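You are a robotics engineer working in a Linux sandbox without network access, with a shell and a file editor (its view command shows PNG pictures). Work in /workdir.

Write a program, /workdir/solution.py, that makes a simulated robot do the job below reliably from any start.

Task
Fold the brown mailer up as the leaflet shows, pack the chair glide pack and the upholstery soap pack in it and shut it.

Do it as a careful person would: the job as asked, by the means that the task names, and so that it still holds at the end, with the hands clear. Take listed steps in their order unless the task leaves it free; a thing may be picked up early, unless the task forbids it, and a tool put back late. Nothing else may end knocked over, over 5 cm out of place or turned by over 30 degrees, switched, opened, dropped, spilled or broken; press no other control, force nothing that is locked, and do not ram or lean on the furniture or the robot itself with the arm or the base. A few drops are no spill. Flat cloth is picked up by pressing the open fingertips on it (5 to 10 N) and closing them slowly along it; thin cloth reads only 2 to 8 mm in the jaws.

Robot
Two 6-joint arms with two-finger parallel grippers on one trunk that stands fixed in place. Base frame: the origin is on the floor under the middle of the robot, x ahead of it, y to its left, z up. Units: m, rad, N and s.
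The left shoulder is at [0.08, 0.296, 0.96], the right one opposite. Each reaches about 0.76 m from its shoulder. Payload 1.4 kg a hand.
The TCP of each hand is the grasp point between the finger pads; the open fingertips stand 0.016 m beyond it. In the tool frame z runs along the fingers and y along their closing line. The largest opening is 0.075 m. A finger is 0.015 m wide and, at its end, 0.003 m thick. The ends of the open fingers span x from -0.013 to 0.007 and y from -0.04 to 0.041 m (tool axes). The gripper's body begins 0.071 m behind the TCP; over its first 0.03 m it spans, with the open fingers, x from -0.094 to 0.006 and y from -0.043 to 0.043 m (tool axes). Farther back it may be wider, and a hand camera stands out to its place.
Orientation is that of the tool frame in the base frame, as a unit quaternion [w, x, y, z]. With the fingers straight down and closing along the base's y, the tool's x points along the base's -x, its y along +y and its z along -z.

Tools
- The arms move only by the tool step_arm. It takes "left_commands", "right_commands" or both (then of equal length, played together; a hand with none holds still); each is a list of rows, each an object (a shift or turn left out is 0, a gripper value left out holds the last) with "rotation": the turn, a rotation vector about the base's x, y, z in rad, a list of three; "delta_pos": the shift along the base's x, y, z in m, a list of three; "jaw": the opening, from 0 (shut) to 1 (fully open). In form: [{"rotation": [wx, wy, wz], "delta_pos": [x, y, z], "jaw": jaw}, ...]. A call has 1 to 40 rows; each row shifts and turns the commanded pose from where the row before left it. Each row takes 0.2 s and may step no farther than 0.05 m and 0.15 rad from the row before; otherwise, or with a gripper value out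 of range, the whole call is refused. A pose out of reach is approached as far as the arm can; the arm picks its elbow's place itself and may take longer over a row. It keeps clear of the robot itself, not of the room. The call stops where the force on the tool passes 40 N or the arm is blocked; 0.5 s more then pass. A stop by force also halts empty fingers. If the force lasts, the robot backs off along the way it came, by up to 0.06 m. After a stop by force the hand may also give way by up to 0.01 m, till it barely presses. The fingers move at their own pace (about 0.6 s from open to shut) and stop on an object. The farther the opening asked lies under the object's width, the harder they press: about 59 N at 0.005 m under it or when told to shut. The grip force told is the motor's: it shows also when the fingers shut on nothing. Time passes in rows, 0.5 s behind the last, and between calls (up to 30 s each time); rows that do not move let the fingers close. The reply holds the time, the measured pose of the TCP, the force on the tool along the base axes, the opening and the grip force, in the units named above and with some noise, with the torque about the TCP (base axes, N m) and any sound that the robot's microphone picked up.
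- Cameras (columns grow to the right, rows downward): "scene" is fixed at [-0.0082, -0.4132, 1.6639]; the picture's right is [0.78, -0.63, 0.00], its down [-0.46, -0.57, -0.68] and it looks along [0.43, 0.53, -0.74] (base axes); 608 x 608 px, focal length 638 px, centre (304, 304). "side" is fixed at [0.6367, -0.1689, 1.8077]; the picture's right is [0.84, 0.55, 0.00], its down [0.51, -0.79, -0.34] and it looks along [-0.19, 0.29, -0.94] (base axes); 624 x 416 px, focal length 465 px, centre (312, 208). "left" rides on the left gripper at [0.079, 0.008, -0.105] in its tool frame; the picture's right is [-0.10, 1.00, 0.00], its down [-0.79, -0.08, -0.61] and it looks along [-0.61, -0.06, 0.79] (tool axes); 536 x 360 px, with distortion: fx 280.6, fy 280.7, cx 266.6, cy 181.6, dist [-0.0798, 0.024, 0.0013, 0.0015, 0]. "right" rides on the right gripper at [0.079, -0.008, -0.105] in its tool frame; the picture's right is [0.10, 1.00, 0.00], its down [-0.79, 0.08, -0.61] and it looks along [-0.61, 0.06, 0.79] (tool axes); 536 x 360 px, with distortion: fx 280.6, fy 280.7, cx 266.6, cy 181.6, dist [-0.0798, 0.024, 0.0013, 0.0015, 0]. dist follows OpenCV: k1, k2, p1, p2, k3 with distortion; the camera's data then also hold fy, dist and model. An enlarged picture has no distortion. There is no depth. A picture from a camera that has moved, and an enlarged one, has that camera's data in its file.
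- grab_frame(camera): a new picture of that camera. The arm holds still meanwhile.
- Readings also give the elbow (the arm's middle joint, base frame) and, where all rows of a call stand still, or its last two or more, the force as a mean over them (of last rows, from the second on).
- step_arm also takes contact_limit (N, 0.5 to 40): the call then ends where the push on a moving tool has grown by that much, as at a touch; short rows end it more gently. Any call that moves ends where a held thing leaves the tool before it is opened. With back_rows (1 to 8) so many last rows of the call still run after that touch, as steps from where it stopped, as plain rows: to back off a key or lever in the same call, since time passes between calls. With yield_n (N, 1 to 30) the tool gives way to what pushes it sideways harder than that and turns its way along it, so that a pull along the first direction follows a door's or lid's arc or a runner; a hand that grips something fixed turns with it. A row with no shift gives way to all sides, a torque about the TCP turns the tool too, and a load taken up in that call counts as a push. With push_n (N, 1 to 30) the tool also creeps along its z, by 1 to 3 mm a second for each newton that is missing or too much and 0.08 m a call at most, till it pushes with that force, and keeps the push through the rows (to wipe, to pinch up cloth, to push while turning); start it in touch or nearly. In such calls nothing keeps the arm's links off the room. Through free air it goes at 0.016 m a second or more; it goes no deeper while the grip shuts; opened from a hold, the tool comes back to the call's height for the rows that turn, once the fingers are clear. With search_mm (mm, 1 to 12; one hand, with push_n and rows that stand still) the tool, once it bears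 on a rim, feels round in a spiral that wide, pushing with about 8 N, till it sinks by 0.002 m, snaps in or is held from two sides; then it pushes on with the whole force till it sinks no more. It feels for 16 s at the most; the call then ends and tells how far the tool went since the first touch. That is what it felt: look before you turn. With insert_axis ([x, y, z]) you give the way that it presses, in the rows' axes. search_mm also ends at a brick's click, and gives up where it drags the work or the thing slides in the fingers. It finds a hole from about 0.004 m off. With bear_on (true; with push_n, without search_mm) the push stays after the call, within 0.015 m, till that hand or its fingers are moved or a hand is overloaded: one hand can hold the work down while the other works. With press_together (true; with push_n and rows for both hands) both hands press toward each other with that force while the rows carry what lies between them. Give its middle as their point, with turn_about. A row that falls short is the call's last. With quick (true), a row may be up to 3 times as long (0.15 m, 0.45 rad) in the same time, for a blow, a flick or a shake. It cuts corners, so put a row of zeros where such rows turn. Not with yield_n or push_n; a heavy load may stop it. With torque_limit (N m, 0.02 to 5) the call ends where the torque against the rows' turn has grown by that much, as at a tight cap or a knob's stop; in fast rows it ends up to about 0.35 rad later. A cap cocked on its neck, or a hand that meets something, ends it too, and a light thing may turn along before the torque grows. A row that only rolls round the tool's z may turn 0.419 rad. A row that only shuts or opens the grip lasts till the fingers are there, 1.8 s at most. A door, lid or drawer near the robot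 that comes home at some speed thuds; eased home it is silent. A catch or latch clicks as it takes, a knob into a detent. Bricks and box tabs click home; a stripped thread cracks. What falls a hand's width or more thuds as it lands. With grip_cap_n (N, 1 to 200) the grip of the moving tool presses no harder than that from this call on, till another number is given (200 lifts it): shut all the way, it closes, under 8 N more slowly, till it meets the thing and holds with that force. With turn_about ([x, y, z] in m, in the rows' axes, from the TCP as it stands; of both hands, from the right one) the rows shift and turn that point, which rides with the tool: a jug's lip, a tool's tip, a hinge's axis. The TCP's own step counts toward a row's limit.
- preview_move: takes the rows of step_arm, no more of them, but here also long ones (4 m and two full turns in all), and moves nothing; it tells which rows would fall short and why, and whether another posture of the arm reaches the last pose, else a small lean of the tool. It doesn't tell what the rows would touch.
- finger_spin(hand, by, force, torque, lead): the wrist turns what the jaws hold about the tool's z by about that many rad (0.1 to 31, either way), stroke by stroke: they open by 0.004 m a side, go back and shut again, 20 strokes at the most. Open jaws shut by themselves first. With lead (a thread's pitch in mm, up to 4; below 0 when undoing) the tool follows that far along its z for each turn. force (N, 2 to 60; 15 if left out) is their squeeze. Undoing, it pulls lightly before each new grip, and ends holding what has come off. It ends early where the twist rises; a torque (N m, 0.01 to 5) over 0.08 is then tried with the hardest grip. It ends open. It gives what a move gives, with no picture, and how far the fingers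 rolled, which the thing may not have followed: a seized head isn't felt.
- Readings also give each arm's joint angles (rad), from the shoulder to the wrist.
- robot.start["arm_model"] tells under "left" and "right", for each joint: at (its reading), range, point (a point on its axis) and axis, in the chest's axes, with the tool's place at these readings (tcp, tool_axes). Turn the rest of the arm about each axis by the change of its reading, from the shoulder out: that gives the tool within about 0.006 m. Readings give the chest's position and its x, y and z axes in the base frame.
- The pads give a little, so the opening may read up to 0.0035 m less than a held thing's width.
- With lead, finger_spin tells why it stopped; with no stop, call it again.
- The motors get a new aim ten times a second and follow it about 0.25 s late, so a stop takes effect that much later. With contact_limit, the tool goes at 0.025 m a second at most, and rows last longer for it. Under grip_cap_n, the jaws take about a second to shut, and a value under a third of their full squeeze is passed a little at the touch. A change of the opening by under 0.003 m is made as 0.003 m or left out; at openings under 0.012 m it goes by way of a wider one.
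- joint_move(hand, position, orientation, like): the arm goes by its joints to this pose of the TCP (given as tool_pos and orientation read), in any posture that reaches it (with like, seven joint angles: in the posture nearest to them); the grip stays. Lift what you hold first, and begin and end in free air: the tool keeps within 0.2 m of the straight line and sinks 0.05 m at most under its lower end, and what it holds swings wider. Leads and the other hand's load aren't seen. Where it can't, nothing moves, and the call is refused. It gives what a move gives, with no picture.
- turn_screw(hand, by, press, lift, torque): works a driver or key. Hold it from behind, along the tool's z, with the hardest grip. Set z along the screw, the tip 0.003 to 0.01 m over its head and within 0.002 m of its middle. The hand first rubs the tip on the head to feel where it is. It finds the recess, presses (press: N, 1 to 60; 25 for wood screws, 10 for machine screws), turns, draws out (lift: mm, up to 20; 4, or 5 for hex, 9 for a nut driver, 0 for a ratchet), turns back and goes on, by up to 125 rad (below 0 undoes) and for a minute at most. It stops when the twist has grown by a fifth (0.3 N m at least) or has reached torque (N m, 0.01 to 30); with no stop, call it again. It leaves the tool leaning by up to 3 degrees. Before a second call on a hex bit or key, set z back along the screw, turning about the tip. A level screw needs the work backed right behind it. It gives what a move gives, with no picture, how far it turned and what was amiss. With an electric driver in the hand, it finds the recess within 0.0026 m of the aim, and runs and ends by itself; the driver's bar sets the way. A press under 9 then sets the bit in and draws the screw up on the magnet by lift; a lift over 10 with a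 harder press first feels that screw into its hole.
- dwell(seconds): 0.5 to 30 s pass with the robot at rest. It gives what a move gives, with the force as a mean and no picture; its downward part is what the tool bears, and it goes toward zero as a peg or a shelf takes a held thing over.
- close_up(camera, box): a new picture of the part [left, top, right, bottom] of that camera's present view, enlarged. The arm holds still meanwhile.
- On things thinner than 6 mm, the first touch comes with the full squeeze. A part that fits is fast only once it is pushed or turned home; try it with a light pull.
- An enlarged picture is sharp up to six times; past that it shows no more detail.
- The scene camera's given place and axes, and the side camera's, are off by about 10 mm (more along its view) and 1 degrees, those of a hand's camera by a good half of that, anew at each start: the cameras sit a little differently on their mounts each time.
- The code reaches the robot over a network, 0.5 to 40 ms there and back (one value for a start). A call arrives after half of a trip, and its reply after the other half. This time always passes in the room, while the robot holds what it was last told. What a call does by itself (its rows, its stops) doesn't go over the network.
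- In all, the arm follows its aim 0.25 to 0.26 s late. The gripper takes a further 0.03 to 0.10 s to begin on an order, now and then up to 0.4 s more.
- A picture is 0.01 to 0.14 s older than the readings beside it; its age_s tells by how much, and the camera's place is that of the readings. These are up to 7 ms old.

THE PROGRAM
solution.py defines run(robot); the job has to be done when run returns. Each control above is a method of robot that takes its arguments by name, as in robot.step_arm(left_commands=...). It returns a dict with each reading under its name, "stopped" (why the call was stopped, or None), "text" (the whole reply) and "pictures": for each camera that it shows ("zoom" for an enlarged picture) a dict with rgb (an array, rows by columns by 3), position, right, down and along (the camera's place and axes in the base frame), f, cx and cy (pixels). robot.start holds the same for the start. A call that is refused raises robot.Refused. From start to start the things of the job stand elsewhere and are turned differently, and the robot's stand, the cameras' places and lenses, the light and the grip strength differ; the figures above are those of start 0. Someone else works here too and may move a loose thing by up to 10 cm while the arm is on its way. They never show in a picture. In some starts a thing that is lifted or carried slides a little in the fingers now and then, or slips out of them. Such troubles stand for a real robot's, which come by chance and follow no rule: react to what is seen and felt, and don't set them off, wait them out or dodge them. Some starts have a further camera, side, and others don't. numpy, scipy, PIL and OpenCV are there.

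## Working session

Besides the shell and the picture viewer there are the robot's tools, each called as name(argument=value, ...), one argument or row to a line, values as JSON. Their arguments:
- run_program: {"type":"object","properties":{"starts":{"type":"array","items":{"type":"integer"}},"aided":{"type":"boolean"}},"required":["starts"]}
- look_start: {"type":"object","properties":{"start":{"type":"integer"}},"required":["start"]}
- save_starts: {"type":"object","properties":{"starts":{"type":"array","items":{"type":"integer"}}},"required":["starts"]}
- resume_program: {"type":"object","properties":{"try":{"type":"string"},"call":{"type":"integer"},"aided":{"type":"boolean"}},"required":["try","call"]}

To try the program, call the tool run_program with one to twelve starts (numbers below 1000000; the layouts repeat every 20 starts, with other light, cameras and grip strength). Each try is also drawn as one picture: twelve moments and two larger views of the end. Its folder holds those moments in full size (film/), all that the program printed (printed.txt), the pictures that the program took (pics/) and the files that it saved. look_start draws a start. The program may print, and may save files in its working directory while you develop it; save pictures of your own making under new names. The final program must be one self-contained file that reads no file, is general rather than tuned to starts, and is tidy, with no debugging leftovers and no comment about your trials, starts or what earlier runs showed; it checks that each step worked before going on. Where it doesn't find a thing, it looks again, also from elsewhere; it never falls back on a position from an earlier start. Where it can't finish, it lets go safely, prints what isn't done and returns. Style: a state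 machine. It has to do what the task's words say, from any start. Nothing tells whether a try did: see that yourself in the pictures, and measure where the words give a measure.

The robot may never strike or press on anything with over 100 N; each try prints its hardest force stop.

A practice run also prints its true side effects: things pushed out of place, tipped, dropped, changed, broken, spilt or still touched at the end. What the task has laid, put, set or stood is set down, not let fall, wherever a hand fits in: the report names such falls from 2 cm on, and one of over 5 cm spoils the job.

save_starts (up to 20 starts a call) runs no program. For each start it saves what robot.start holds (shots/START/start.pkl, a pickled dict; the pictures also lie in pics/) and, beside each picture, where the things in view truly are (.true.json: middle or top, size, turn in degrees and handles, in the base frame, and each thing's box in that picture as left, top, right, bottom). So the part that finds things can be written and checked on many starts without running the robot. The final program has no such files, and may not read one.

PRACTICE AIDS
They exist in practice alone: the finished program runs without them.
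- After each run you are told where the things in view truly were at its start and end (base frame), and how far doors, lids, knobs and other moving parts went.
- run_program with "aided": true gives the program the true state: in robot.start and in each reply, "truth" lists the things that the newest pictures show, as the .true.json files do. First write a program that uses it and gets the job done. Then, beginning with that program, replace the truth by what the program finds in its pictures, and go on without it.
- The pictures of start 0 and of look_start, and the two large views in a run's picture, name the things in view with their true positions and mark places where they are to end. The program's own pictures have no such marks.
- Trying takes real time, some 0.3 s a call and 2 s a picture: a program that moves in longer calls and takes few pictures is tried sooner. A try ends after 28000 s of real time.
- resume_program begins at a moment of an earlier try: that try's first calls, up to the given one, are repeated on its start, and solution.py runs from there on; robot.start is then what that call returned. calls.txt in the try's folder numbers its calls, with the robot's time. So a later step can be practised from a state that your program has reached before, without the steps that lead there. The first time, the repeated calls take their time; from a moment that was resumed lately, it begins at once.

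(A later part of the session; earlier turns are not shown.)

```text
  pack [ 0.577 -0.046] -146 fit0.50 32 err(-2,26,0) y-7
  pack [ 0.555 -0.033] 39 fit0.91 32 err(-10,-2,0) y-1
  pack [ 0.555 -0.033] 39 fit0.91 32 err(-10,-2,0) y-1
  pack [ 0.563 -0.024] 42 fit0.89 32 err(2,0,0) y1
  inside True fit0.82 (-45,-0,12) y88  true(-44,1,12) y90
  look55 343/423 moved(0,2)y0.1  | err(0,2)y0.1 
[20] pack the upholstery soap pack call 268 t843
  pack [ 0.579 -0.187] 104 fit0.76 32 err(-5,-35,0) y15
  pack [ 0.542 -0.197] 88 fit0.82 32 err(-7,2,0) y-2
  pack [ 0.542 -0.197] 88 fit0.82 32 err(-7,2,0) y-2
  pack [ 0.543 -0.189] 90 fit0.84 32 err(2,1,0) y1
  inside True fit0.81 (23,7,12) y88  true(23,5,12) y89
  look62 354/425 moved(0,1)y-0.1  | err(1,2)y-0.0 
[21] fold the left wing call 288 t890
  pinch 8.7 (0,-0,-0)
  look63 296/336 moved(9,3)y-1.2  | err(2,-1)y-0.7 tilt1 
  look64 308/348 moved(1,1)y-0.8 lw=94 | err(2,-1)y-0.5 tilt1 lw:89
[22] fold the tuck flap call 302 t941
  look65 526/613 moved(-2,1)y0.3  | err(0,0)y-0.2 
  pinch 8.7 (-1,2,0)
  look66 154/276 moved(1,-3)y0.5  | err(-1,-2)y1.0 tilt1 lw:84
  pinch 2.2 (1,2,2)
  look67 274/339 moved(-4,0)y0.0 T=57 | err(-1,-2)y0.1 tilt1 lw:84
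[23] fold the right wing call 321 t1008
  look68 289/358 moved(-0,-2)y-0.2 rw=94 | err(-2,-2)y-0.1 tilt1 rw:93 lw:84
[24] shut the lid call 329 t1044
  look69 550/644 moved(1,2)y-0.4  | err(-0,1)y0.5 
  look70 541/602 moved(0,-0)y0.0 L=86 | err(0,0)y-0.5 rt:93 ri:87
[25] press the lid home call 373 t1142
  look71 558/614 moved(-1,-0)y-0.0 L=86 | err(-0,-0)y-0.5 rt:93 ri:87
RESULT []
end L:91 T:88 rw:93 lw:89
calls 380 t1176 real 1667

start 66: the program ran to its end; ended at 470 s after 166 calls; force stops 0; side effects: none; picture: runs/113_start66/film.png
truly, at the start (base frame, m): brown mailer middle [0.311, 0.258, 0.741], turned -100.0 degrees; chair glide pack middle [0.517, -0.069, 0.749], turned 130.0 degrees; brown mailer inside top [0.315, 0.258, 0.743], turned -100.0 degrees; upholstery soap pack middle [0.504, -0.188, 0.749], turned 93.0 degrees; brown mailer back wall middle [0.398, 0.244, 0.741], turned to -0.0 degrees (shut 90.0, open 0.0); brown mailer left back ear middle [0.415, 0.357, 0.741], turned to 0.0 degrees (shut 90.0, open 0.0); brown mailer left outer wall middle [0.332, 0.382, 0.741], turned to -0.0 degrees (shut 90.0, open 0.0); brown mailer left wall top middle [0.337, 0.416, 0.741], turned to 0.0 degrees (shut 90.0, open 0.0); brown mailer front wall middle [0.224, 0.273, 0.741], turned to 0.0 degrees (shut 90.0, open 0.0); brown mailer left front ear middle [0.245, 0.386, 0.741], turned to -0.0 degrees (shut 90.0, open 0.0); brown mailer lid middle [0.483, 0.229, 0.741], turned to -0.0 degrees (shut 90.0, open 0.0); brown mailer left lid wing middle [0.501, 0.333, 0.741], turned to 0.0 degrees (shut 90.0, open 0.0); brown mailer left inner wall middle [0.343, 0.45, 0.741], turned to 0.0 degrees (shut 90.0, open 0.0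); brown mailer right back ear middle [0.377, 0.131, 0.741], turned to 0.0 degrees (shut 90.0, open 0.0); brown mailer right outer wall middle [0.29, 0.135, 0.741], turned to -0.0 degrees (shut 90.0, open 0.0); brown mailer right front ear middle [0.206, 0.16, 0.741], turned to -0.0 degrees (shut 90.0, open 0.0)
truly, at the end (base frame, m): brown mailer middle [0.3, 0.193, 0.741], turned -93.0 degrees; chair glide pack middle [0.517, -0.069, 0.749], turned 130.0 degrees; brown mailer inside top [0.304, 0.193, 0.743], turned -93.0 degrees; upholstery soap pack middle [0.504, -0.188, 0.749], turned 93.0 degrees; brown mailer left inner wall middle [0.309, 0.369, 0.779], turned to 1.4 degrees (shut 90.0, open 0.0); brown mailer right inner wall middle [0.292, 0.011, 0.769], turned to 1.0 degrees (shut 90.0, open 0.0); brown mailer left wall top middle [0.308, 0.351, 0.75], turned to 51.3 degrees (shut 90.0, open 0.0); brown mailer right wall top middle [0.293, 0.035, 0.744], turned to 45.8 degrees (shut 90.0, open 0.0); brown mailer left outer wall middle [0.306, 0.318, 0.744], turned to 5.4 degrees (shut 90.0, open 0.0); brown mailer right outer wall middle [0.294, 0.069, 0.742], turned to 0.0 degrees (shut 90.0, open 0.0); brown mailer right back ear middle [0.381, 0.074, 0.742], turned to 0.0 degrees (shut 90.0, open 0.0); brown mailer left back ear middle [0.392, 0.304, 0.742], turned to 0.0 degrees (shut 90.0, open 0.0); teal lint roller middle [0.401, 0.558, 0.832], turned -93.0 degrees; white tray middle [0.285, -0.135, 0.752], turned -90.0 degrees; brown mailer left front ear middle [0.219, 0.312, 0.742], turned to 0.0 degrees (shut 90.0, open 0.0); brown mailer right front ear middle [0.208, 0.083, 0.742], turned to 0.0 degrees (shut 90.0, open 0.0)
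truly, parts that move: brown mailer back wall turns from 90 (shut) to 0 (open) degrees: -0 at the start, -0 to -0 on the way, 0 at the end; brown mailer left back ear turns from 90 (shut) to 0 (open) degrees: 0 at the start, 0 to 0.1 on the way, 0 at the end; brown mailer left outer wall turns from 90 (shut) to 0 (open) degrees: -0 at the start, -0 to 6.5 on the way, 5.4 at the end; brown mailer left wall top turns from 90 (shut) to 0 (open) degrees: 0 at the start, -0.1 to 51.4 on the way, 51.3 at the end; brown mailer front wall turns from 90 (shut) to 0 (open) degrees: 0 at the start, 0 to 0.1 on the way, 0.1 at the end; brown mailer left front ear turns from 90 (shut) to 0 (open) degrees: -0 at the start, -0 to -0 on the way, 0 at the end; brown mailer lid turns from 90 (shut) to 0 (open) degrees: -0 at the start, -0 to -0 on the way, -0 at the end; brown mailer left lid wing turns from 90 (shut) to 0 (open) degrees: 0 at the start, 0 to 0 on the way, 0 at the end
/334 moved(0,0)y0.0 rt=24 | err(-1,1)y0.0 rt:24
[4] raise the right flap call 79 t223
  look30 429/449 moved(0,-1)y0.2 rt=47 | err(-1,0)y0.2 rt:47
[5] make room on the left call 88 t247
  look31 441/474 moved(-26,1)y-2.6  | err(-1,0)y0.4 
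[5] make room on the left call 95 t266
  look32 435/471 moved(-15,0)y-2.6  | err(-1,-0)y0.4 
[6] crease the left flap call 102 t285
  look33 252/288 moved(-0,-1)y0.0 lt=1 | err(-1,-1)y0.4 ri:1 lt:-0
[6] crease the left flap call 111 t314
  look34 244/277 moved(-0,0)y-0.1 lt=23 | err(-2,-1)y0.3 ri:1 lt:20 li:1
[7] raise the left flap call 118 t338
  look35 404/439 moved(1,1)y0.1 lt=56 | err(-1,1)y0.4 ri:1 lt:51 li:1
[8] fold the front and back walls call 127 t362
  pinch 0.0 (-39,59,22)
fold the front and back walls: the left hand missed the flap
  look36 410/434 moved(1,-1)y0.1 F=1 B=0 L=-0 T=-0 rfe=-0 rbe=0 rw=-0 ro=2 rt=47 lfe=1 lbe=-1 lw=-0 lo=7 lt=59 | err(-0,0)y0.4 rfe:0 rbe:0 ro:0 rt:46 ri:1 lfe:0 lbe:0 lo:5 lt:51 li:1
[8] fold the front and back walls call 140 t404
  stop stopped in row 4 (left hand): the arm was blocked (forearm on something outside); the commanded pose is now the measured one
  pinch 37.8 (-42,17,48)
fold the front and back walls: a motion was stopped: stopped in row 4 (left hand): the arm was blocked (forearm on something outside); the commanded pose is now the measured one
  ! left  row 1 (row 1: the arm can't take that pose from this posture; short by 0.0 m and 0.052 rad
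  look37 414/440 moved(0,0)y-0.1 F=1 B=0 L=-0 T=-0 rfe=-0 rbe=0 rw=-0 ro=2 rt=48 lfe=1 lbe=-1 lw=-0 lo=7 lt=57 | err(0,0)y0.4 rfe:0 rbe:0 ro:0 rt:46 ri:1 lfe:0 lbe:0 lo:5 lt:51 li:1
[8] fold the front and back walls call 154 t445
  pinch 0.0 (-44,62,18)
fold the front and back walls: the left hand missed the flap
  look38 408/441 moved(4,-0)y0.0 F=1 B=0 L=-0 T=-1 rfe=-0 rbe=0 rw=-0 ro=2 rt=48 lfe=1 lbe=-1 lw=-1 lo=7 lt=59 | err(-0,-0)y0.4 rfe:0 rbe:0 ro:0 rt:46 ri:1 lfe:0 lbe:0 lo:5 lt:51 li:1
RESULT ['fold the front and back walls', 'fold the left back ear', 'fold the left front ear', 'fold the left flap', 'stand the back wall up for the left wall', 'lock the left wall', 'fold the right back ear', 'fold the right front ear', 'fold the right flap', 'stand the back wall up for the right wall', 'lock the right wall', 'pack the chair glide pack', 'pack the upholstery soap pack', 'fold the left wing', 'fold the tuck flap', 'fold the right wing', 'shut the lid', 'press the lid home']
end L:-0 T:-0 rw:0 lw:0
calls 166 t470 real 620

start 71: the program ran to its end; ended at 1246 s after 415 calls; force stops 0; side effects: none; picture: runs/113_start71/film.png
truly, at the start (base frame, m): brown mailer middle [0.389, 0.153, 0.741], turned -112.0 degrees; chair glide pack middle [0.614, -0.171, 0.749], turned -14.0 degrees; brown mailer inside top [0.392, 0.152, 0.743], turned -112.0 degrees; upholstery soap pack middle [0.597, -0.261, 0.749], turned -176.0 degrees; green cloth middle [0.353, 0.577, 0.763], its own corners [[0.264, 0.604, 0.742], [0.349, 0.538, 0.741], [0.283, 0.531, 0.747], [0.445, 0.702, 0.745]], 22% lying open; teal lint roller middle [0.5, 0.505, 0.832], turned -90.0 degrees; brown mailer left front ear middle [0.351, 0.292, 0.741], turned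 to -0.0 degrees (shut 90.0, open 0.0); sticky roll middle [0.5, 0.605, 0.79], turned -90.0 degrees; brown mailer left inner wall middle [0.46, 0.334, 0.741], turned to 0.0 degrees (shut 90.0, open 0.0); brown mailer left wall top middle [0.448, 0.302, 0.741], turned to 0.0 degrees (shut 90.0, open 0.0); brown mailer left outer wall middle [0.435, 0.27, 0.741], turned to -0.0 degrees (shut 90.0, open 0.0); brown mailer front wall middle [0.307, 0.186, 0.741], turned to 0.0 degrees (shut 90.0, open 0.0); clear cover middle [0.585, 0.575, 0.8], turned -90.0 degrees; white tray middle [0.385, -0.185, 0.752], turned -90.0 degrees; click-on cap middle [0.59, 0.485, 0.746], turned -90.0 degrees; brown mailer left back ear middle [0.512, 0.228, 0.741], turned to 0.0 degrees (shut 90.0, open 0.0)
truly, at the end (base frame, m): brown mailer middle [0.431, 0.12, 0.741], turned -87.0 degrees; chair glide pack middle [0.427, 0.161, 0.752], turned 4.0 degrees; brown mailer inside top [0.435, 0.12, 0.743], turned -87.0 degrees; upholstery soap pack middle [0.433, 0.099, 0.752], turned -178.0 degrees; brown mailer left wall top middle [0.427, 0.21, 0.805], turned to 85.2 degrees (shut 90.0, open 0.0); brown mailer right wall top middle [0.435, 0.03, 0.804], turned to 94.2 degrees (shut 90.0, open 0.0); brown mailer left outer wall middle [0.427, 0.213, 0.773], turned to 89.6 degrees (shut 90.0, open 0.0); brown mailer right outer wall middle [0.435, 0.026, 0.773], turned to 89.6 degrees (shut 90.0, open 0.0); brown mailer left front ear middle [0.395, 0.208, 0.772], turned to 89.5 degrees (shut 90.0, open 0.0); brown mailer right front ear middle [0.403, 0.028, 0.772], turned to 90.0 degrees (shut 90.0, open 0.0); brown mailer left lid wing middle [0.428, 0.202, 0.779], turned to 89.1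 degrees (shut 90.0, open 0.0); brown mailer left inner wall middle [0.427, 0.206, 0.774], turned to 94.1 degrees (shut 90.0, open 0.0); brown mailer right inner wall middle [0.435, 0.033, 0.773], turned to 85.9 degrees (shut 90.0, open 0.0); brown mailer right lid wing middle [0.436, 0.039, 0.779], turned to 93.0 degrees (shut 90.0, open 0.0); brown mailer left back ear middle [0.458, 0.211, 0.771], turned to 89.5 degrees (shut 90.0, open 0.0); brown mailer right back ear middle [0.466, 0.031, 0.771], turned to 90.0 degrees (shut 90.0, open 0.0)
truly, parts that move: brown mailer left front ear turns from 90 (shut) to 0 (open) degrees: -0 at the start, -0 to 167.2 on the way, 89.5 at the end; brown mailer left inner wall turns from 90 (shut) to 0 (open) degrees: 0 at the start, -1.2 to 110.2 on the way, 94.1 at the end; brown mailer left wall top turns from 90 (shut) to 0 (open) degrees: 0 at the start, 0 to 156.2 on the way, 85.2 at the end; brown mailer left outer wall turns from 90 (shut) to 0 (open) degrees: -0 at the start, -0.2 to 90 on the way, 89.6 at the end; brown mailer front wall turns from 90 (shut) to 0 (open) degrees: 0 at the start, 0 to 91.2 on the way, 89.4 at the end; brown mailer left back ear turns from 90 (shut) to 0 (open) degrees: 0 at the start, -8.2 to 161 on the way, 89.5 at the end; brown mailer right inner wall turns from 90 (shut) to 0 (open) degrees: 0 at the start, -0.6 to 107.8 on the way, 85.9 at the end; brown mailer right wall top turns from 90 (shut) to 0 (open) degrees: 0 at the start, 0 to 157.1 on the way, 94.2 at the end
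e:97 rt:51 ri:1
[16] fold the right flap call 228 t739
  look46 284/317 moved(-1,-0)y0.1 rt=119 ri=-21 | err(-1,-1)y0.8 ri:2
[18] lock the right wall call 236 t772
  heard click, click
  look47 191/266 moved(-4,1)y1.0  | err(-0,-1)y0.8 
[19] pack the chair glide pack call 251 t813
  look50 424/531 moved(1,-2)y0.2  | err(-1,0)y0.4 
  pack [ 0.615 -0.174] 167 fit0.64 32 err(-6,2,0) y1
  pack [ 0.612 -0.152] -14 fit0.94 32 err(-2,19,0) y1
  pack [ 0.612 -0.152] -14 fit0.94 32 err(-2,19,0) y1
  pack [ 0.614 -0.174] 164 fit0.92 32 err(-5,2,0) y-1
  pack [ 0.614 -0.174] 164 fit0.92 32 err(-5,2,0) y-1
  pack [ 0.613 -0.151] -12 fit0.95 32 err(-1,20,0) y2
  pack [ 0.613 -0.151] -12 fit0.95 32 err(-1,20,0) y2
  pack [ 0.602 -0.171] 165 fit0.94 32 err(7,3,0) y-1
  pack [ 0.602 -0.171] 165 fit0.94 32 err(7,3,0) y-1
  pack [ 0.614 -0.175] 165 fit0.93 32 err(-5,3,0) y-1
  inside True fit0.90 (-37,-2,12) y93  true(-39,-2,12) y91
  look60 457/539 moved(1,1)y0.0  | err(-0,1)y0.4 
[20] pack the upholstery soap pack call 284 t878
  pack [ 0.605 -0.275] -17 fit0.58 32 err(16,-10,0) y-21
  pack [ 0.592 -0.285] -178 fit0.77 32 err(1,25,0) y-2
pack the upholstery soap pack: the upholstery soap pack was missed
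  look67 445/564 moved(0,-1)y-0.0 L=-0 T=3 rw=1 lw=1 | err(-0,0)y0.4 rw:-0 lw:0
[20] pack the upholstery soap pack call 302 t919
  inside False fit0.77 (401,168,9) y91  true(375,185,9) y93
  pack [ 0.615 -0.259] 6 fit0.77 32 err(5,-0,0) y3
  pack [ 0.613 -0.259] 6 fit0.86 32 err(4,-0,0) y3
  inside True fit0.81 (22,0,12) y89  true(21,1,12) y90
  look75 468/556 moved(-0,1)y0.1  | err(-0,1)y0.4 
[21] fold the left wing call 324 t965
  pinch 8.9 (-1,-0,1)
  look76 234/292 moved(1,-2)y-0.4  | err(1,-1)y-0.2 tilt1 
  look77 282/347 moved(5,2)y-1.1 lw=95 | err(4,-1)y-0.3 tilt1 lw:89
[22] fold the tuck flap call 337 t1010
  look78 492/605 moved(-3,2)y0.3  | err(1,1)y0.0 
  pinch 8.9 (2,2,-1)
  look79 147/320 moved(1,2)y1.4  | err(-4,-1)y0.6 tilt2 lw:82
  pinch 2.2 (1,1,3)
  look80 262/330 moved(-7,-0)y1.1 T=60 | err(-3,-3)y0.8 tilt1 lw:82
[23] fold the right wing call 356 t1079
  look81 278/353 moved(-0,-1)y0.5 T=55 rw=91 lw=97 | err(-3,-4)y1.3 tilt1 rw:93 lw:82
[24] shut the lid call 364 t1116
  look82 503/615 moved(2,3)y-0.7  | err(-0,-0)y0.6 lw:82
  look83 541/625 moved(1,0)y0.5 L=86 | err(0,0)y0.1 rt:94 ri:86
[25] press the lid home call 408 t1214
  look84 559/632 moved(-0,-0)y0.0 L=86 | err(-0,-0)y0.1 rt:94 ri:86
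RESULT []
end L:92 T:88 rw:93 lw:89
calls 415 t1246 real 1727

start 64: the program ran to its end; ended at 1233 s after 398 calls; force stops 0; side effects: none; picture: runs/113_start64/film.png
truly, at the start (base frame, m): brown mailer middle [0.264, 0.28, 0.741], turned -92.0 degrees; chair glide pack middle [0.519, -0.232, 0.749], turned -118.0 degrees; brown mailer inside top [0.268, 0.279, 0.743], turned -92.0 degrees; upholstery soap pack middle [0.48, -0.055, 0.749], turned 78.0 degrees; brown mailer back wall middle [0.352, 0.276, 0.741], turned to -0.0 degrees (shut 90.0, open 0.0); brown mailer right back ear middle [0.345, 0.161, 0.741], turned to 0.0 degrees (shut 90.0, open 0.0); brown mailer right outer wall middle [0.258, 0.155, 0.741], turned to -0.0 degrees (shut 90.0, open 0.0); brown mailer front wall middle [0.176, 0.283, 0.741], turned to 0.0 degrees (shut 90.0, open 0.0); brown mailer lid middle [0.438, 0.272, 0.741], turned to -0.0 degrees (shut 90.0, open 0.0); brown mailer left back ear middle [0.355, 0.391, 0.741], turned to 0.0 degrees (shut 90.0, open 0.0); brown mailer left outer wall middle [0.269, 0.404, 0.741], turned to -0.0 degrees (shut 90.0, open 0.0); brown mailer right wall top middle [0.257, 0.12, 0.741], turned to 0.0 degrees (shut 90.0, open 0.0); brown mailer right front ear middle [0.172, 0.168, 0.741], turned to -0.0 degrees (shut 90.0, open 0.0); brown mailer right lid wing middle [0.434, 0.167, 0.741], turned to 0.0 degrees (shut 90.0, open 0.0); brown mailer left front ear middle [0.182, 0.398, 0.741], turned to -0.0 degrees (shut 90.0, open 0.0); brown mailer left wall top middle [0.27, 0.439, 0.741], turned to 0.0 degrees (shut 90.0, open 0.0)
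truly, at the end (base frame, m): brown mailer middle [0.427, 0.169, 0.741], turned -89.0 degrees; chair glide pack middle [0.423, 0.206, 0.752], turned -178.0 degrees; brown mailer inside top [0.431, 0.169, 0.743], turned -89.0 degrees; upholstery soap pack middle [0.428, 0.14, 0.752], turned 3.0 degrees; brown mailer left wall top middle [0.426, 0.259, 0.805], turned to 85.1 degrees (shut 90.0, open 0.0); brown mailer right wall top middle [0.428, 0.079, 0.804], turned to 94.2 degrees (shut 90.0, open 0.0); brown mailer left outer wall middle [0.426, 0.262, 0.773], turned to 89.6 degrees (shut 90.0, open 0.0); brown mailer right outer wall middle [0.428, 0.075, 0.773], turned to 89.6 degrees (shut 90.0, open 0.0); brown mailer left front ear middle [0.394, 0.258, 0.772], turned to 89.5 degrees (shut 90.0, open 0.0); brown mailer right front ear middle [0.396, 0.078, 0.772], turned to 89.9 degrees (shut 90.0, open 0.0); brown mailer left lid wing middle [0.427, 0.251, 0.779], turned to 89.1 degrees (shut 90.0, open 0.0); brown mailer left inner wall middle [0.426, 0.255, 0.774], turned to 94.2 degrees (shut 90.0, open 0.0); brown mailer right inner wall middle [0.428, 0.082, 0.773], turned to 86.0 degrees (shut 90.0, open 0.0); brown mailer right lid wing middle [0.429, 0.088, 0.779], turned to 93.8 degrees (shut 90.0, open 0.0); brown mailer left back ear middle [0.457, 0.259, 0.771], turned to 89.5 degrees (shut 90.0, open 0.0); brown mailer right back ear middle [0.459, 0.079, 0.771], turned to 90.0 degrees (shut 90.0, open 0.0)
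truly, parts that move: brown mailer back wall turns from 90 (shut) to 0 (open) degrees: -0 at the start, -0.4 to 140.2 on the way, 91.1 at the end; brown mailer right back ear turns from 90 (shut) to 0 (open) degrees: 0 at the start, -8.4 to 164 on the way, 90 at the end; brown mailer right outer wall turns from 90 (shut) to 0 (open) degrees: -0 at the start, -0 to 90.5 on the way, 89.6 at the end; brown mailer front wall turns from 90 (shut) to 0 (open) degrees: 0 at the start, 0 to 90.8 on the way, 89.3 at the end; brown mailer lid turns from 90 (shut) to 0 (open) degrees: -0 at the start, -14 to 91.3 on the way, 91.3 at the end; brown mailer left back ear turns from 90 (shut) to 0 (open) degrees: 0 at the start, -8.4 to 155.9 on the way, 89.5 at the end; brown mailer left outer wall turns from 90 (shut) to 0 (open) degrees: -0 at the start, -3.6 to 89.9 on the way, 89.6 at the end; brown mailer right wall top turns from 90 (shut) to 0 (open) degrees: 0 at the start, 0 to 157.1 on the way, 94.2 at the end
3,-2)y-0.4 lt:94 li:2
[12] stand the back wall up for the left wall call 185 t604
  look40 315/366 moved(1,1)y-1.2 B=81 | err(3,-2)y-0.6 B:82 lt:94 li:2
[13] lock the left wall call 192 t626
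  stop stopped in row 6 (left hand): the held thing left the tool; the commanded pose is now the measured one
  heard click, click
  look41 243/292 moved(3,-2)y0.7 L=-2 | err(2,-2)y-0.9 
[14] fold the right back ear call 209 t670
  look42 542/632 moved(-0,-0)y0.2  | err(1,-0)y-0.7 
  pinch 2.3 (-1,1,-0)
  look43 332/392 moved(2,3)y0.0  | err(0,-1)y-0.3 
  look44 359/393 moved(-1,-0)y0.2 rbe=103 rw=0 | err(0,-1)y-0.1 rw:-0
[15] fold the right front ear call 229 t736
  look45 355/388 moved(-0,-0)y-0.0 rfe=102 | err(-0,-1)y-0.1 rfe:97 ri:1
[16] fold the right flap call 237 t769
  look46 340/379 moved(-0,0)y-0.1 rt=84 ri=21 | err(1,-1)y-0.3 ri:2
[18] lock the right wall call 245 t803
  stop stopped in row 6 (right hand): the held thing left the tool; the commanded pose is now the measured one
  heard click, click
  look47 265/300 moved(-2,1)y0.5  | err(0,-0)y-0.8 
[19] pack the chair glide pack call 263 t848
  look50 520/606 moved(-1,1)y0.4  | err(-0,-1)y-0.0 
  pack [ 0.52  -0.232] 56 fit0.65 32 err(-1,2,0) y-6
  pack [ 0.518 -0.232] 64 fit0.93 32 err(-1,4,0) y1
  inside True fit0.94 (-39,-5,12) y88  true(-38,-2,12) y91
  look56 511/597 moved(0,0)y-0.1  | err(0,-1)y-0.1 
[20] pack the upholstery soap pack call 288 t906
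  pack [ 0.482 -0.056] -102 fit0.78 32 err(1,-0,0) y-1
  pack [ 0.481 -0.056] -103 fit0.87 32 err(1,-1,0) y-1
  inside True fit0.90 (27,-1,12) y92  true(26,1,12) y92
  look62 501/594 moved(0,-0)y0.0  | err(0,-1)y-0.1 
[21] fold the left wing call 306 t948
  pinch 8.7 (-3,2,3)
  look63 294/357 moved(6,1)y-0.0  | err(3,-3)y-0.6 
  look64 271/364 moved(0,-1)y-0.3 lw=88 | err(3,-4)y-0.9 lw:91
[22] fold the tuck flap call 320 t1000
  look65 518/618 moved(-3,4)y0.5  | err(1,1)y-0.4 
  pinch 8.7 (2,-0,0)
  look66 237/330 moved(2,-1)y0.5  | err(-1,-2)y0.2 tilt1 
  pinch 2.3 (-1,2,2)
  look67 270/325 moved(-5,1)y0.1 T=56 | err(-1,-3)y0.3 tilt1 
[23] fold the right wing call 339 t1064
  look68 281/329 moved(-0,0)y0.4 rw=98 | err(-1,-2)y0.6 tilt1 rw:94
[24] shut the lid call 347 t1099
  look69 499/627 moved(1,1)y-0.3  | err(-0,-1)y-0.7 
  look70 554/624 moved(1,-0)y-0.2 L=86 | err(1,-2)y-0.8 rt:94 ri:86
[25] press the lid home call 391 t1200
  look71 575/620 moved(0,0)y0.0 L=86 | err(1,-1)y-0.8 rt:94 ri:86
RESULT []
end L:91 T:88 rw:94 lw:89
calls 398 t1233 real 1665

start 67: the program ran to its end; ended at 656 s after 192 calls; force stops 0; side effects: none; picture: runs/113_start67/film.png
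truly, at the start (base frame, m): brown mailer middle [0.466, 0.191, 0.741], turned -80.0 degrees; chair glide pack middle [0.639, -0.245, 0.749], turned 55.0 degrees; brown mailer inside top [0.47, 0.191, 0.743], turned -80.0 degrees; upholstery soap pack middle [0.63, -0.115, 0.749], turned 68.0 degrees; green cloth middle [0.403, 0.527, 0.763], its own corners [[0.314, 0.554, 0.742], [0.399, 0.488, 0.741], [0.333, 0.481, 0.747], [0.495, 0.652, 0.745]], 22% lying open; brown mailer left inner wall middle [0.433, 0.382, 0.741], turned to 0.0 degrees (shut 90.0, open 0.0); sticky roll middle [0.55, 0.555, 0.79], turned -90.0 degrees; teal lint roller middle [0.55, 0.455, 0.832], turned -90.0 degrees; brown mailer left wall top middle [0.439, 0.348, 0.741], turned to 0.0 degrees (shut 90.0, open 0.0); brown mailer left front ear middle [0.361, 0.289, 0.741], turned to -0.0 degrees (shut 90.0, open 0.0); brown mailer left outer wall middle [0.445, 0.314, 0.741], turned to -0.0 degrees (shut 90.0, open 0.0); clear cover middle [0.635, 0.525, 0.8], turned -90.0 degrees; white tray middle [0.435, -0.235, 0.752], turned -90.0 degrees; brown mailer left back ear middle [0.532, 0.318, 0.741], turned to 0.0 degrees (shut 90.0, open 0.0); click-on cap middle [0.64, 0.435, 0.746], turned -90.0 degrees; brown mailer front wall middle [0.379, 0.176, 0.741], turned to 0.0 degrees (shut 90.0, open 0.0)
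truly, at the end (base frame, m): brown mailer middle [0.444, 0.079, 0.741], turned -87.0 degrees; chair glide pack middle [0.639, -0.245, 0.749], turned 55.0 degrees; brown mailer inside top [0.448, 0.079, 0.743], turned -87.0 degrees; upholstery soap pack middle [0.63, -0.115, 0.749], turned 68.0 degrees; brown mailer right inner wall middle [0.452, -0.102, 0.77], turned to 0.8 degrees (shut 90.0, open 0.0); brown mailer left inner wall middle [0.436, 0.261, 0.769], turned to 1.1 degrees (shut 90.0, open 0.0); brown mailer right wall top middle [0.451, -0.079, 0.745], turned to 47.7 degrees (shut 90.0, open 0.0); brown mailer left wall top middle [0.437, 0.238, 0.744], turned to 45.7 degrees (shut 90.0, open 0.0); brown mailer left lid wing middle [0.534, 0.189, 0.83], turned to 0.1 degrees (shut 90.0, open 0.0); brown mailer right lid wing middle [0.544, -0.022, 0.83], turned to 0.0 degrees (shut 90.0, open 0.0); brown mailer left outer wall middle [0.438, 0.204, 0.742], turned to 0.0 degrees (shut 90.0, open 0.0); brown mailer left front ear middle [0.356, 0.191, 0.756], turned to 1.1 degrees (shut 90.0, open 0.0); brown mailer right outer wall middle [0.449, -0.046, 0.742], turned to 0.3 degrees (shut 90.0, open 0.0); brown mailer right front ear middle [0.366, -0.039, 0.756], turned to 1.1 degrees (shut 90.0, open 0.0); white tray middle [0.435, -0.235, 0.752], turned -90.0 degrees; brown mailer left back ear middle [0.516, 0.197, 0.764], turned to 16.5 degrees (shut 90.0, open 0.0)
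truly, parts that move: brown mailer left inner wall turns from 90 (shut) to 0 (open) degrees: 0 at the start, -0.4 to 14.2 on the way, 1.1 at the end; brown mailer left wall top turns from 90 (shut) to 0 (open) degrees: 0 at the start, -0.5 to 47.3 on the way, 45.7 at the end; brown mailer left front ear turns from 90 (shut) to 0 (open) degrees: -0 at the start, -0 to 1.3 on the way, 1.1 at the end; brown mailer left outer wall turns from 90 (shut) to 0 (open) degrees: -0 at the start, -0.4 to 10.8 on the way, 0 at the end; brown mailer left back ear turns from 90 (shut) to 0 (open) degrees: 0 at the start, -1.5 to 16.5 on the way, 16.5 at the end; brown mailer front wall turns from 90 (shut) to 0 (open) degrees: 0 at the start, 0 to 52.1 on the way, 28.1 at the end; brown mailer right inner wall turns from 90 (shut) to 0 (open) degrees: 0 at the start, 0 to 13.7 on the way, 0.8 at the end; brown mailer back wall turns from 90 (shut) to 0 (open) degrees: -0 at the start, -0.5 to 74.2 on the way, 34 at the end
[0] find the mailer call 0 t0
  gauge (-12,-0,2) -0.6 mat [0.522 0.142 0.742]
[1] lay it ready call 17 t50
  look8 528/557 moved(-14,7)y3.2  | err(1,-1)y0.8 
[2] calibrate call 24 t70
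  gauge (-13,-1,2) 0.2 mat [0.522 0.146 0.742]
  look27 525/558 moved(-0,-1)y0.1  | err(-0,-1)y0.1 
[3] crease the right flap call 64 t179
  look28 300/351 moved(1,1)y-0.1 rt=25 | err(1,-0)y0.0 rt:23
[4] raise the right flap call 73 t208
  look29 510/550 moved(-2,-1)y0.1 rt=46 | err(-1,-1)y0.1 rt:50
[5] make room on the left call 82 t230
  look30 507/552 moved(-21,2)y3.6  | err(-1,-1)y-0.6 
[5] make room on the left call 89 t248
  look31 494/551 moved(-9,0)y3.5  | err(-1,-2)y-0.6 
[6] crease the left flap call 96 t265
  look32 278/322 moved(-3,2)y0.2 lt=-1 | err(-3,-1)y-0.5 lt:-0
[6] crease the left flap call 105 t295
  look33 282/320 moved(-0,0)y0.1 lt=22 | err(-3,-0)y-0.4 lt:20
[7] raise the left flap call 112 t318
  look34 514/552 moved(3,-0)y-0.1 lt=43 li=2 | err(-1,-1)y-0.5 lt:46
[8] fold the front and back walls call 121 t342
  pinch 0.0 (-6,57,28)
fold the front and back walls: the left hand missed the flap
  look35 513/547 moved(0,-0)y-0.0 F=1 B=1 L=-1 T=0 rfe=-0 rbe=-0 rw=-0 ro=1 rt=49 lfe=0 lbe=0 lw=-0 lo=2 lt=46 | err(-0,-1)y-0.5 rfe:0 rbe:0 ro:0 rt:48 ri:1 lfe:0 lbe:0 lo:1 lt:46
[8] fold the front and back walls call 134 t388
  pinch 2.0 (5,-7,-3)
  look36 430/633 moved(-5,1)y1.8 F=28 B=69 L=40 T=-89 rbe=-8 rw=-18 lbe=-6 | err(-1,-1)y-0.4 rw:0 ri:1 lbe:0
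[9] fold the left back ear call 157 t502
  look37 390/605 moved(-5,2)y0.8 B=52 rt=45 ri=-0 lbe=-2 lw=-4 lt=42 | err(-1,-1)y0.4 rw:0 lbe:-2 lw:0
[9] fold the left back ear call 169 t557
  look38 446/626 moved(-2,1)y0.0 B=49 L=57 T=-71 rw=-10 lbe=6 lw=-3 | err(-1,-1)y0.5 rw:0 lbe:14 lw:0 lt:46
[9] fold the left back ear call 181 t611
  look39 474/612 moved(-2,1)y0.1 B=41 L=64 T=-64 rw=-4 lbe=14 lw=-4 | err(-2,-2)y-0.4 lbe:16 lw:0 lt:46
RESULT ['fold the left back ear', 'fold the left front ear', 'fold the left flap', 'stand the back wall up for the left wall', 'lock the left wall', 'fold the right back ear', 'fold the right front ear', 'fold the right flap', 'stand the back wall up for the right wall', 'lock the right wall', 'pack the chair glide pack', 'pack the upholstery soap pack', 'fold the left wing', 'fold the tuck flap', 'fold the right wing', 'shut the lid', 'press the lid home']
end L:70 T:-0 rw:0 lw:0
calls 192 t656 real 835

start 80: the program ran to its end; ended at 143 s after 52 calls; force stops 0; side effects: none; picture: runs/113_start80/film.png
truly, at the start (base frame, m): brown mailer middle [0.347, 0.242, 0.741], turned -117.0 degrees; chair glide pack middle [0.566, -0.201, 0.749], turned 147.0 degrees; brown mailer inside top [0.35, 0.24, 0.743], turned -117.0 degrees; upholstery soap pack middle [0.547, -0.025, 0.749], turned 93.0 degrees; brown mailer front wall middle [0.269, 0.282, 0.741], turned to 0.0 degrees (shut 90.0, open 0.0); brown mailer back wall middle [0.425, 0.201, 0.741], turned to -0.0 degrees (shut 90.0, open 0.0); brown mailer left outer wall middle [0.404, 0.353, 0.741], turned to -0.0 degrees (shut 90.0, open 0.0); brown mailer left front ear middle [0.322, 0.383, 0.741], turned to -0.0 degrees (shut 90.0, open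 0.0); brown mailer left back ear middle [0.476, 0.304, 0.741], turned to 0.0 degrees (shut 90.0, open 0.0); brown mailer left wall top middle [0.42, 0.384, 0.741], turned to 0.0 degrees (shut 90.0, open 0.0); brown mailer right outer wall middle [0.29, 0.13, 0.741], turned to -0.0 degrees (shut 90.0, open 0.0); brown mailer right front ear middle [0.217, 0.179, 0.741], turned to -0.0 degrees (shut 90.0, open 0.0); brown mailer right back ear middle [0.371, 0.1, 0.741], turned to 0.0 degrees (shut 90.0, open 0.0); brown mailer left inner wall middle [0.435, 0.414, 0.741], turned to 0.0 degrees (shut 90.0, open 0.0); brown mailer lid middle [0.502, 0.162, 0.741], turned to -0.0 degrees (shut 90.0, open 0.0); brown mailer right wall top middle [0.274, 0.099, 0.741], turned to 0.0 degrees (shut 90.0, open 0.0)
truly, at the end (base frame, m): brown mailer middle [0.349, 0.233, 0.742], turned -96.0 degrees; chair glide pack middle [0.566, -0.201, 0.749], turned 147.0 degrees; brown mailer inside top [0.353, 0.232, 0.743], turned -96.0 degrees; upholstery soap pack middle [0.547, -0.025, 0.749], turned 93.0 degrees; brown mailer right inner wall middle [0.329, 0.039, 0.742], turned to -0.0 degrees (shut 90.0, open 0.0); brown mailer left inner wall middle [0.368, 0.426, 0.742], turned to -0.0 degrees (shut 90.0, open 0.0); brown mailer left wall top middle [0.364, 0.392, 0.742], turned to 0.1 degrees (shut 90.0, open 0.0); brown mailer right wall top middle [0.333, 0.073, 0.742], turned to 0.4 degrees (shut 90.0, open 0.0); brown mailer left outer wall middle [0.361, 0.357, 0.741], turned to -0.0 degrees (shut 90.0, open 0.0); brown mailer right outer wall middle [0.336, 0.108, 0.741], turned to -0.0 degrees (shut 90.0, open 0.0); brown mailer left front ear middle [0.274,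 0.355, 0.742], turned to 0.0 degrees (shut 90.0, open 0.0); brown mailer right back ear middle [0.423, 0.11, 0.742], turned to 0.0 degrees (shut 90.0, open 0.0); brown mailer right front ear middle [0.251, 0.127, 0.742], turned to 0.0 degrees (shut 90.0, open 0.0); teal lint roller middle [0.45, 0.555, 0.832], turned -90.0 degrees; brown mailer left back ear middle [0.446, 0.338, 0.742], turned to 0.0 degrees (shut 90.0, open 0.0); white tray middle [0.335, -0.135, 0.752], turned -90.0 degrees
truly, parts that move: brown mailer front wall turns from 90 (shut) to 0 (open) degrees: 0 at the start, 0 to 0.1 on the way, 0 at the end; brown mailer back wall turns from 90 (shut) to 0 (open) degrees: -0 at the start, -0 to -0 on the way, 0 at the end; brown mailer left outer wall turns from 90 (shut) to 0 (open) degrees: -0 at the start, -0 to -0 on the way, -0 at the end; brown mailer left front ear turns from 90 (shut) to 0 (open) degrees: -0 at the start, -0 to -0 on the way, 0 at the end; brown mailer left back ear turns from 90 (shut) to 0 (open) degrees: 0 at the start, 0 to 0 on the way, 0 at the end; brown mailer left wall top turns from 90 (shut) to 0 (open) degrees: 0 at the start, 0 to 0.1 on the way, 0.1 at the end; brown mailer right outer wall turns from 90 (shut) to 0 (open) degrees: -0 at the start, -0 to -0 on the way, -0 at the end; brown mailer right front ear turns from 90 (shut) to 0 (open) degrees: -0 at the start, -0 to -0 on the way, 0 at the end
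[0] find the mailer call 0 t0
  gauge (7,-2,-0) 0.3 mat [0.442 0.246 0.74 ]
[1] lay it ready call 18 t51
  look8 499/530 moved(-4,-9)y-10.3  | err(-1,-4)y0.3 
[1] lay it ready call 25 t70
  look9 510/535 moved(-3,-7)y-6.9  | err(-1,-3)y0.8 
[1] lay it ready call 32 t89
  look10 508/539 moved(-2,-6)y-5.4  | err(-1,-4)y0.3 
[1] lay it ready call 39 t108
  look11 508/538 moved(-2,-5)y-5.3  | err(-1,-3)y0.4 
[1] lay it ready call 46 t127
  look12 509/541 moved(-2,-5)y-4.9  | err(-1,-4)y0.8 
RESULT ['lay it ready', 'calibrate', 'crease the right flap', 'raise the right flap', 'make room on the left', 'crease the left flap', 'raise the left flap', 'fold the front and back walls', 'fold the left back ear', 'fold the left front ear', 'fold the left flap', 'stand the back wall up for the left wall', 'lock the left wall', 'fold the right back ear', 'fold the right front ear', 'fold the right flap', 'stand the back wall up for the right wall', 'lock the right wall', 'pack the chair glide pack', 'pack the upholstery soap pack', 'fold the left wing', 'fold the tuck flap', 'fold the right wing', 'shut the lid', 'press the lid home']
end L:-0 T:-0 rw:0 lw:0
calls 52 t143 real 192

start 62: the program ran to its end; ended at 1155 s after 374 calls; force stops 0; side effects: none; picture: runs/113_start62/film.png
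truly, at the start (base frame, m): brown mailer middle [0.246, 0.178, 0.741], turned -94.0 degrees; chair glide pack middle [0.518, -0.243, 0.749], turned -131.0 degrees; brown mailer inside top [0.25, 0.178, 0.743], turned -94.0 degrees; upholstery soap pack middle [0.508, -0.078, 0.749], turned 26.0 degrees; brown mailer back wall middle [0.334, 0.171, 0.741], turned to -0.0 degrees (shut 90.0, open 0.0); brown mailer right back ear middle [0.324, 0.057, 0.741], turned to 0.0 degrees (shut 90.0, open 0.0); brown mailer left back ear middle [0.341, 0.286, 0.741], turned to 0.0 degrees (shut 90.0, open 0.0); brown mailer right outer wall middle [0.237, 0.053, 0.741], turned to -0.0 degrees (shut 90.0, open 0.0); brown mailer lid middle [0.42, 0.165, 0.741], turned to -0.0 degrees (shut 90.0, open 0.0); brown mailer front wall middle [0.159, 0.185, 0.741], turned to 0.0 degrees (shut 90.0, open 0.0); brown mailer left outer wall middle [0.256, 0.303, 0.741], turned to -0.0 degrees (shut 90.0, open 0.0); brown mailer right wall top middle [0.234, 0.018, 0.741], turned to 0.0 degrees (shut 90.0, open 0.0); brown mailer right lid wing middle [0.413, 0.06, 0.741], turned to 0.0 degrees (shut 90.0, open 0.0); brown mailer left lid wing middle [0.429, 0.27, 0.741], turned to 0.0 degrees (shut 90.0, open 0.0); brown mailer right front ear middle [0.151, 0.07, 0.741], turned to -0.0 degrees (shut 90.0, open 0.0); brown mailer left wall top middle [0.258, 0.337, 0.741], turned to 0.0 degrees (shut 90.0, open 0.0)
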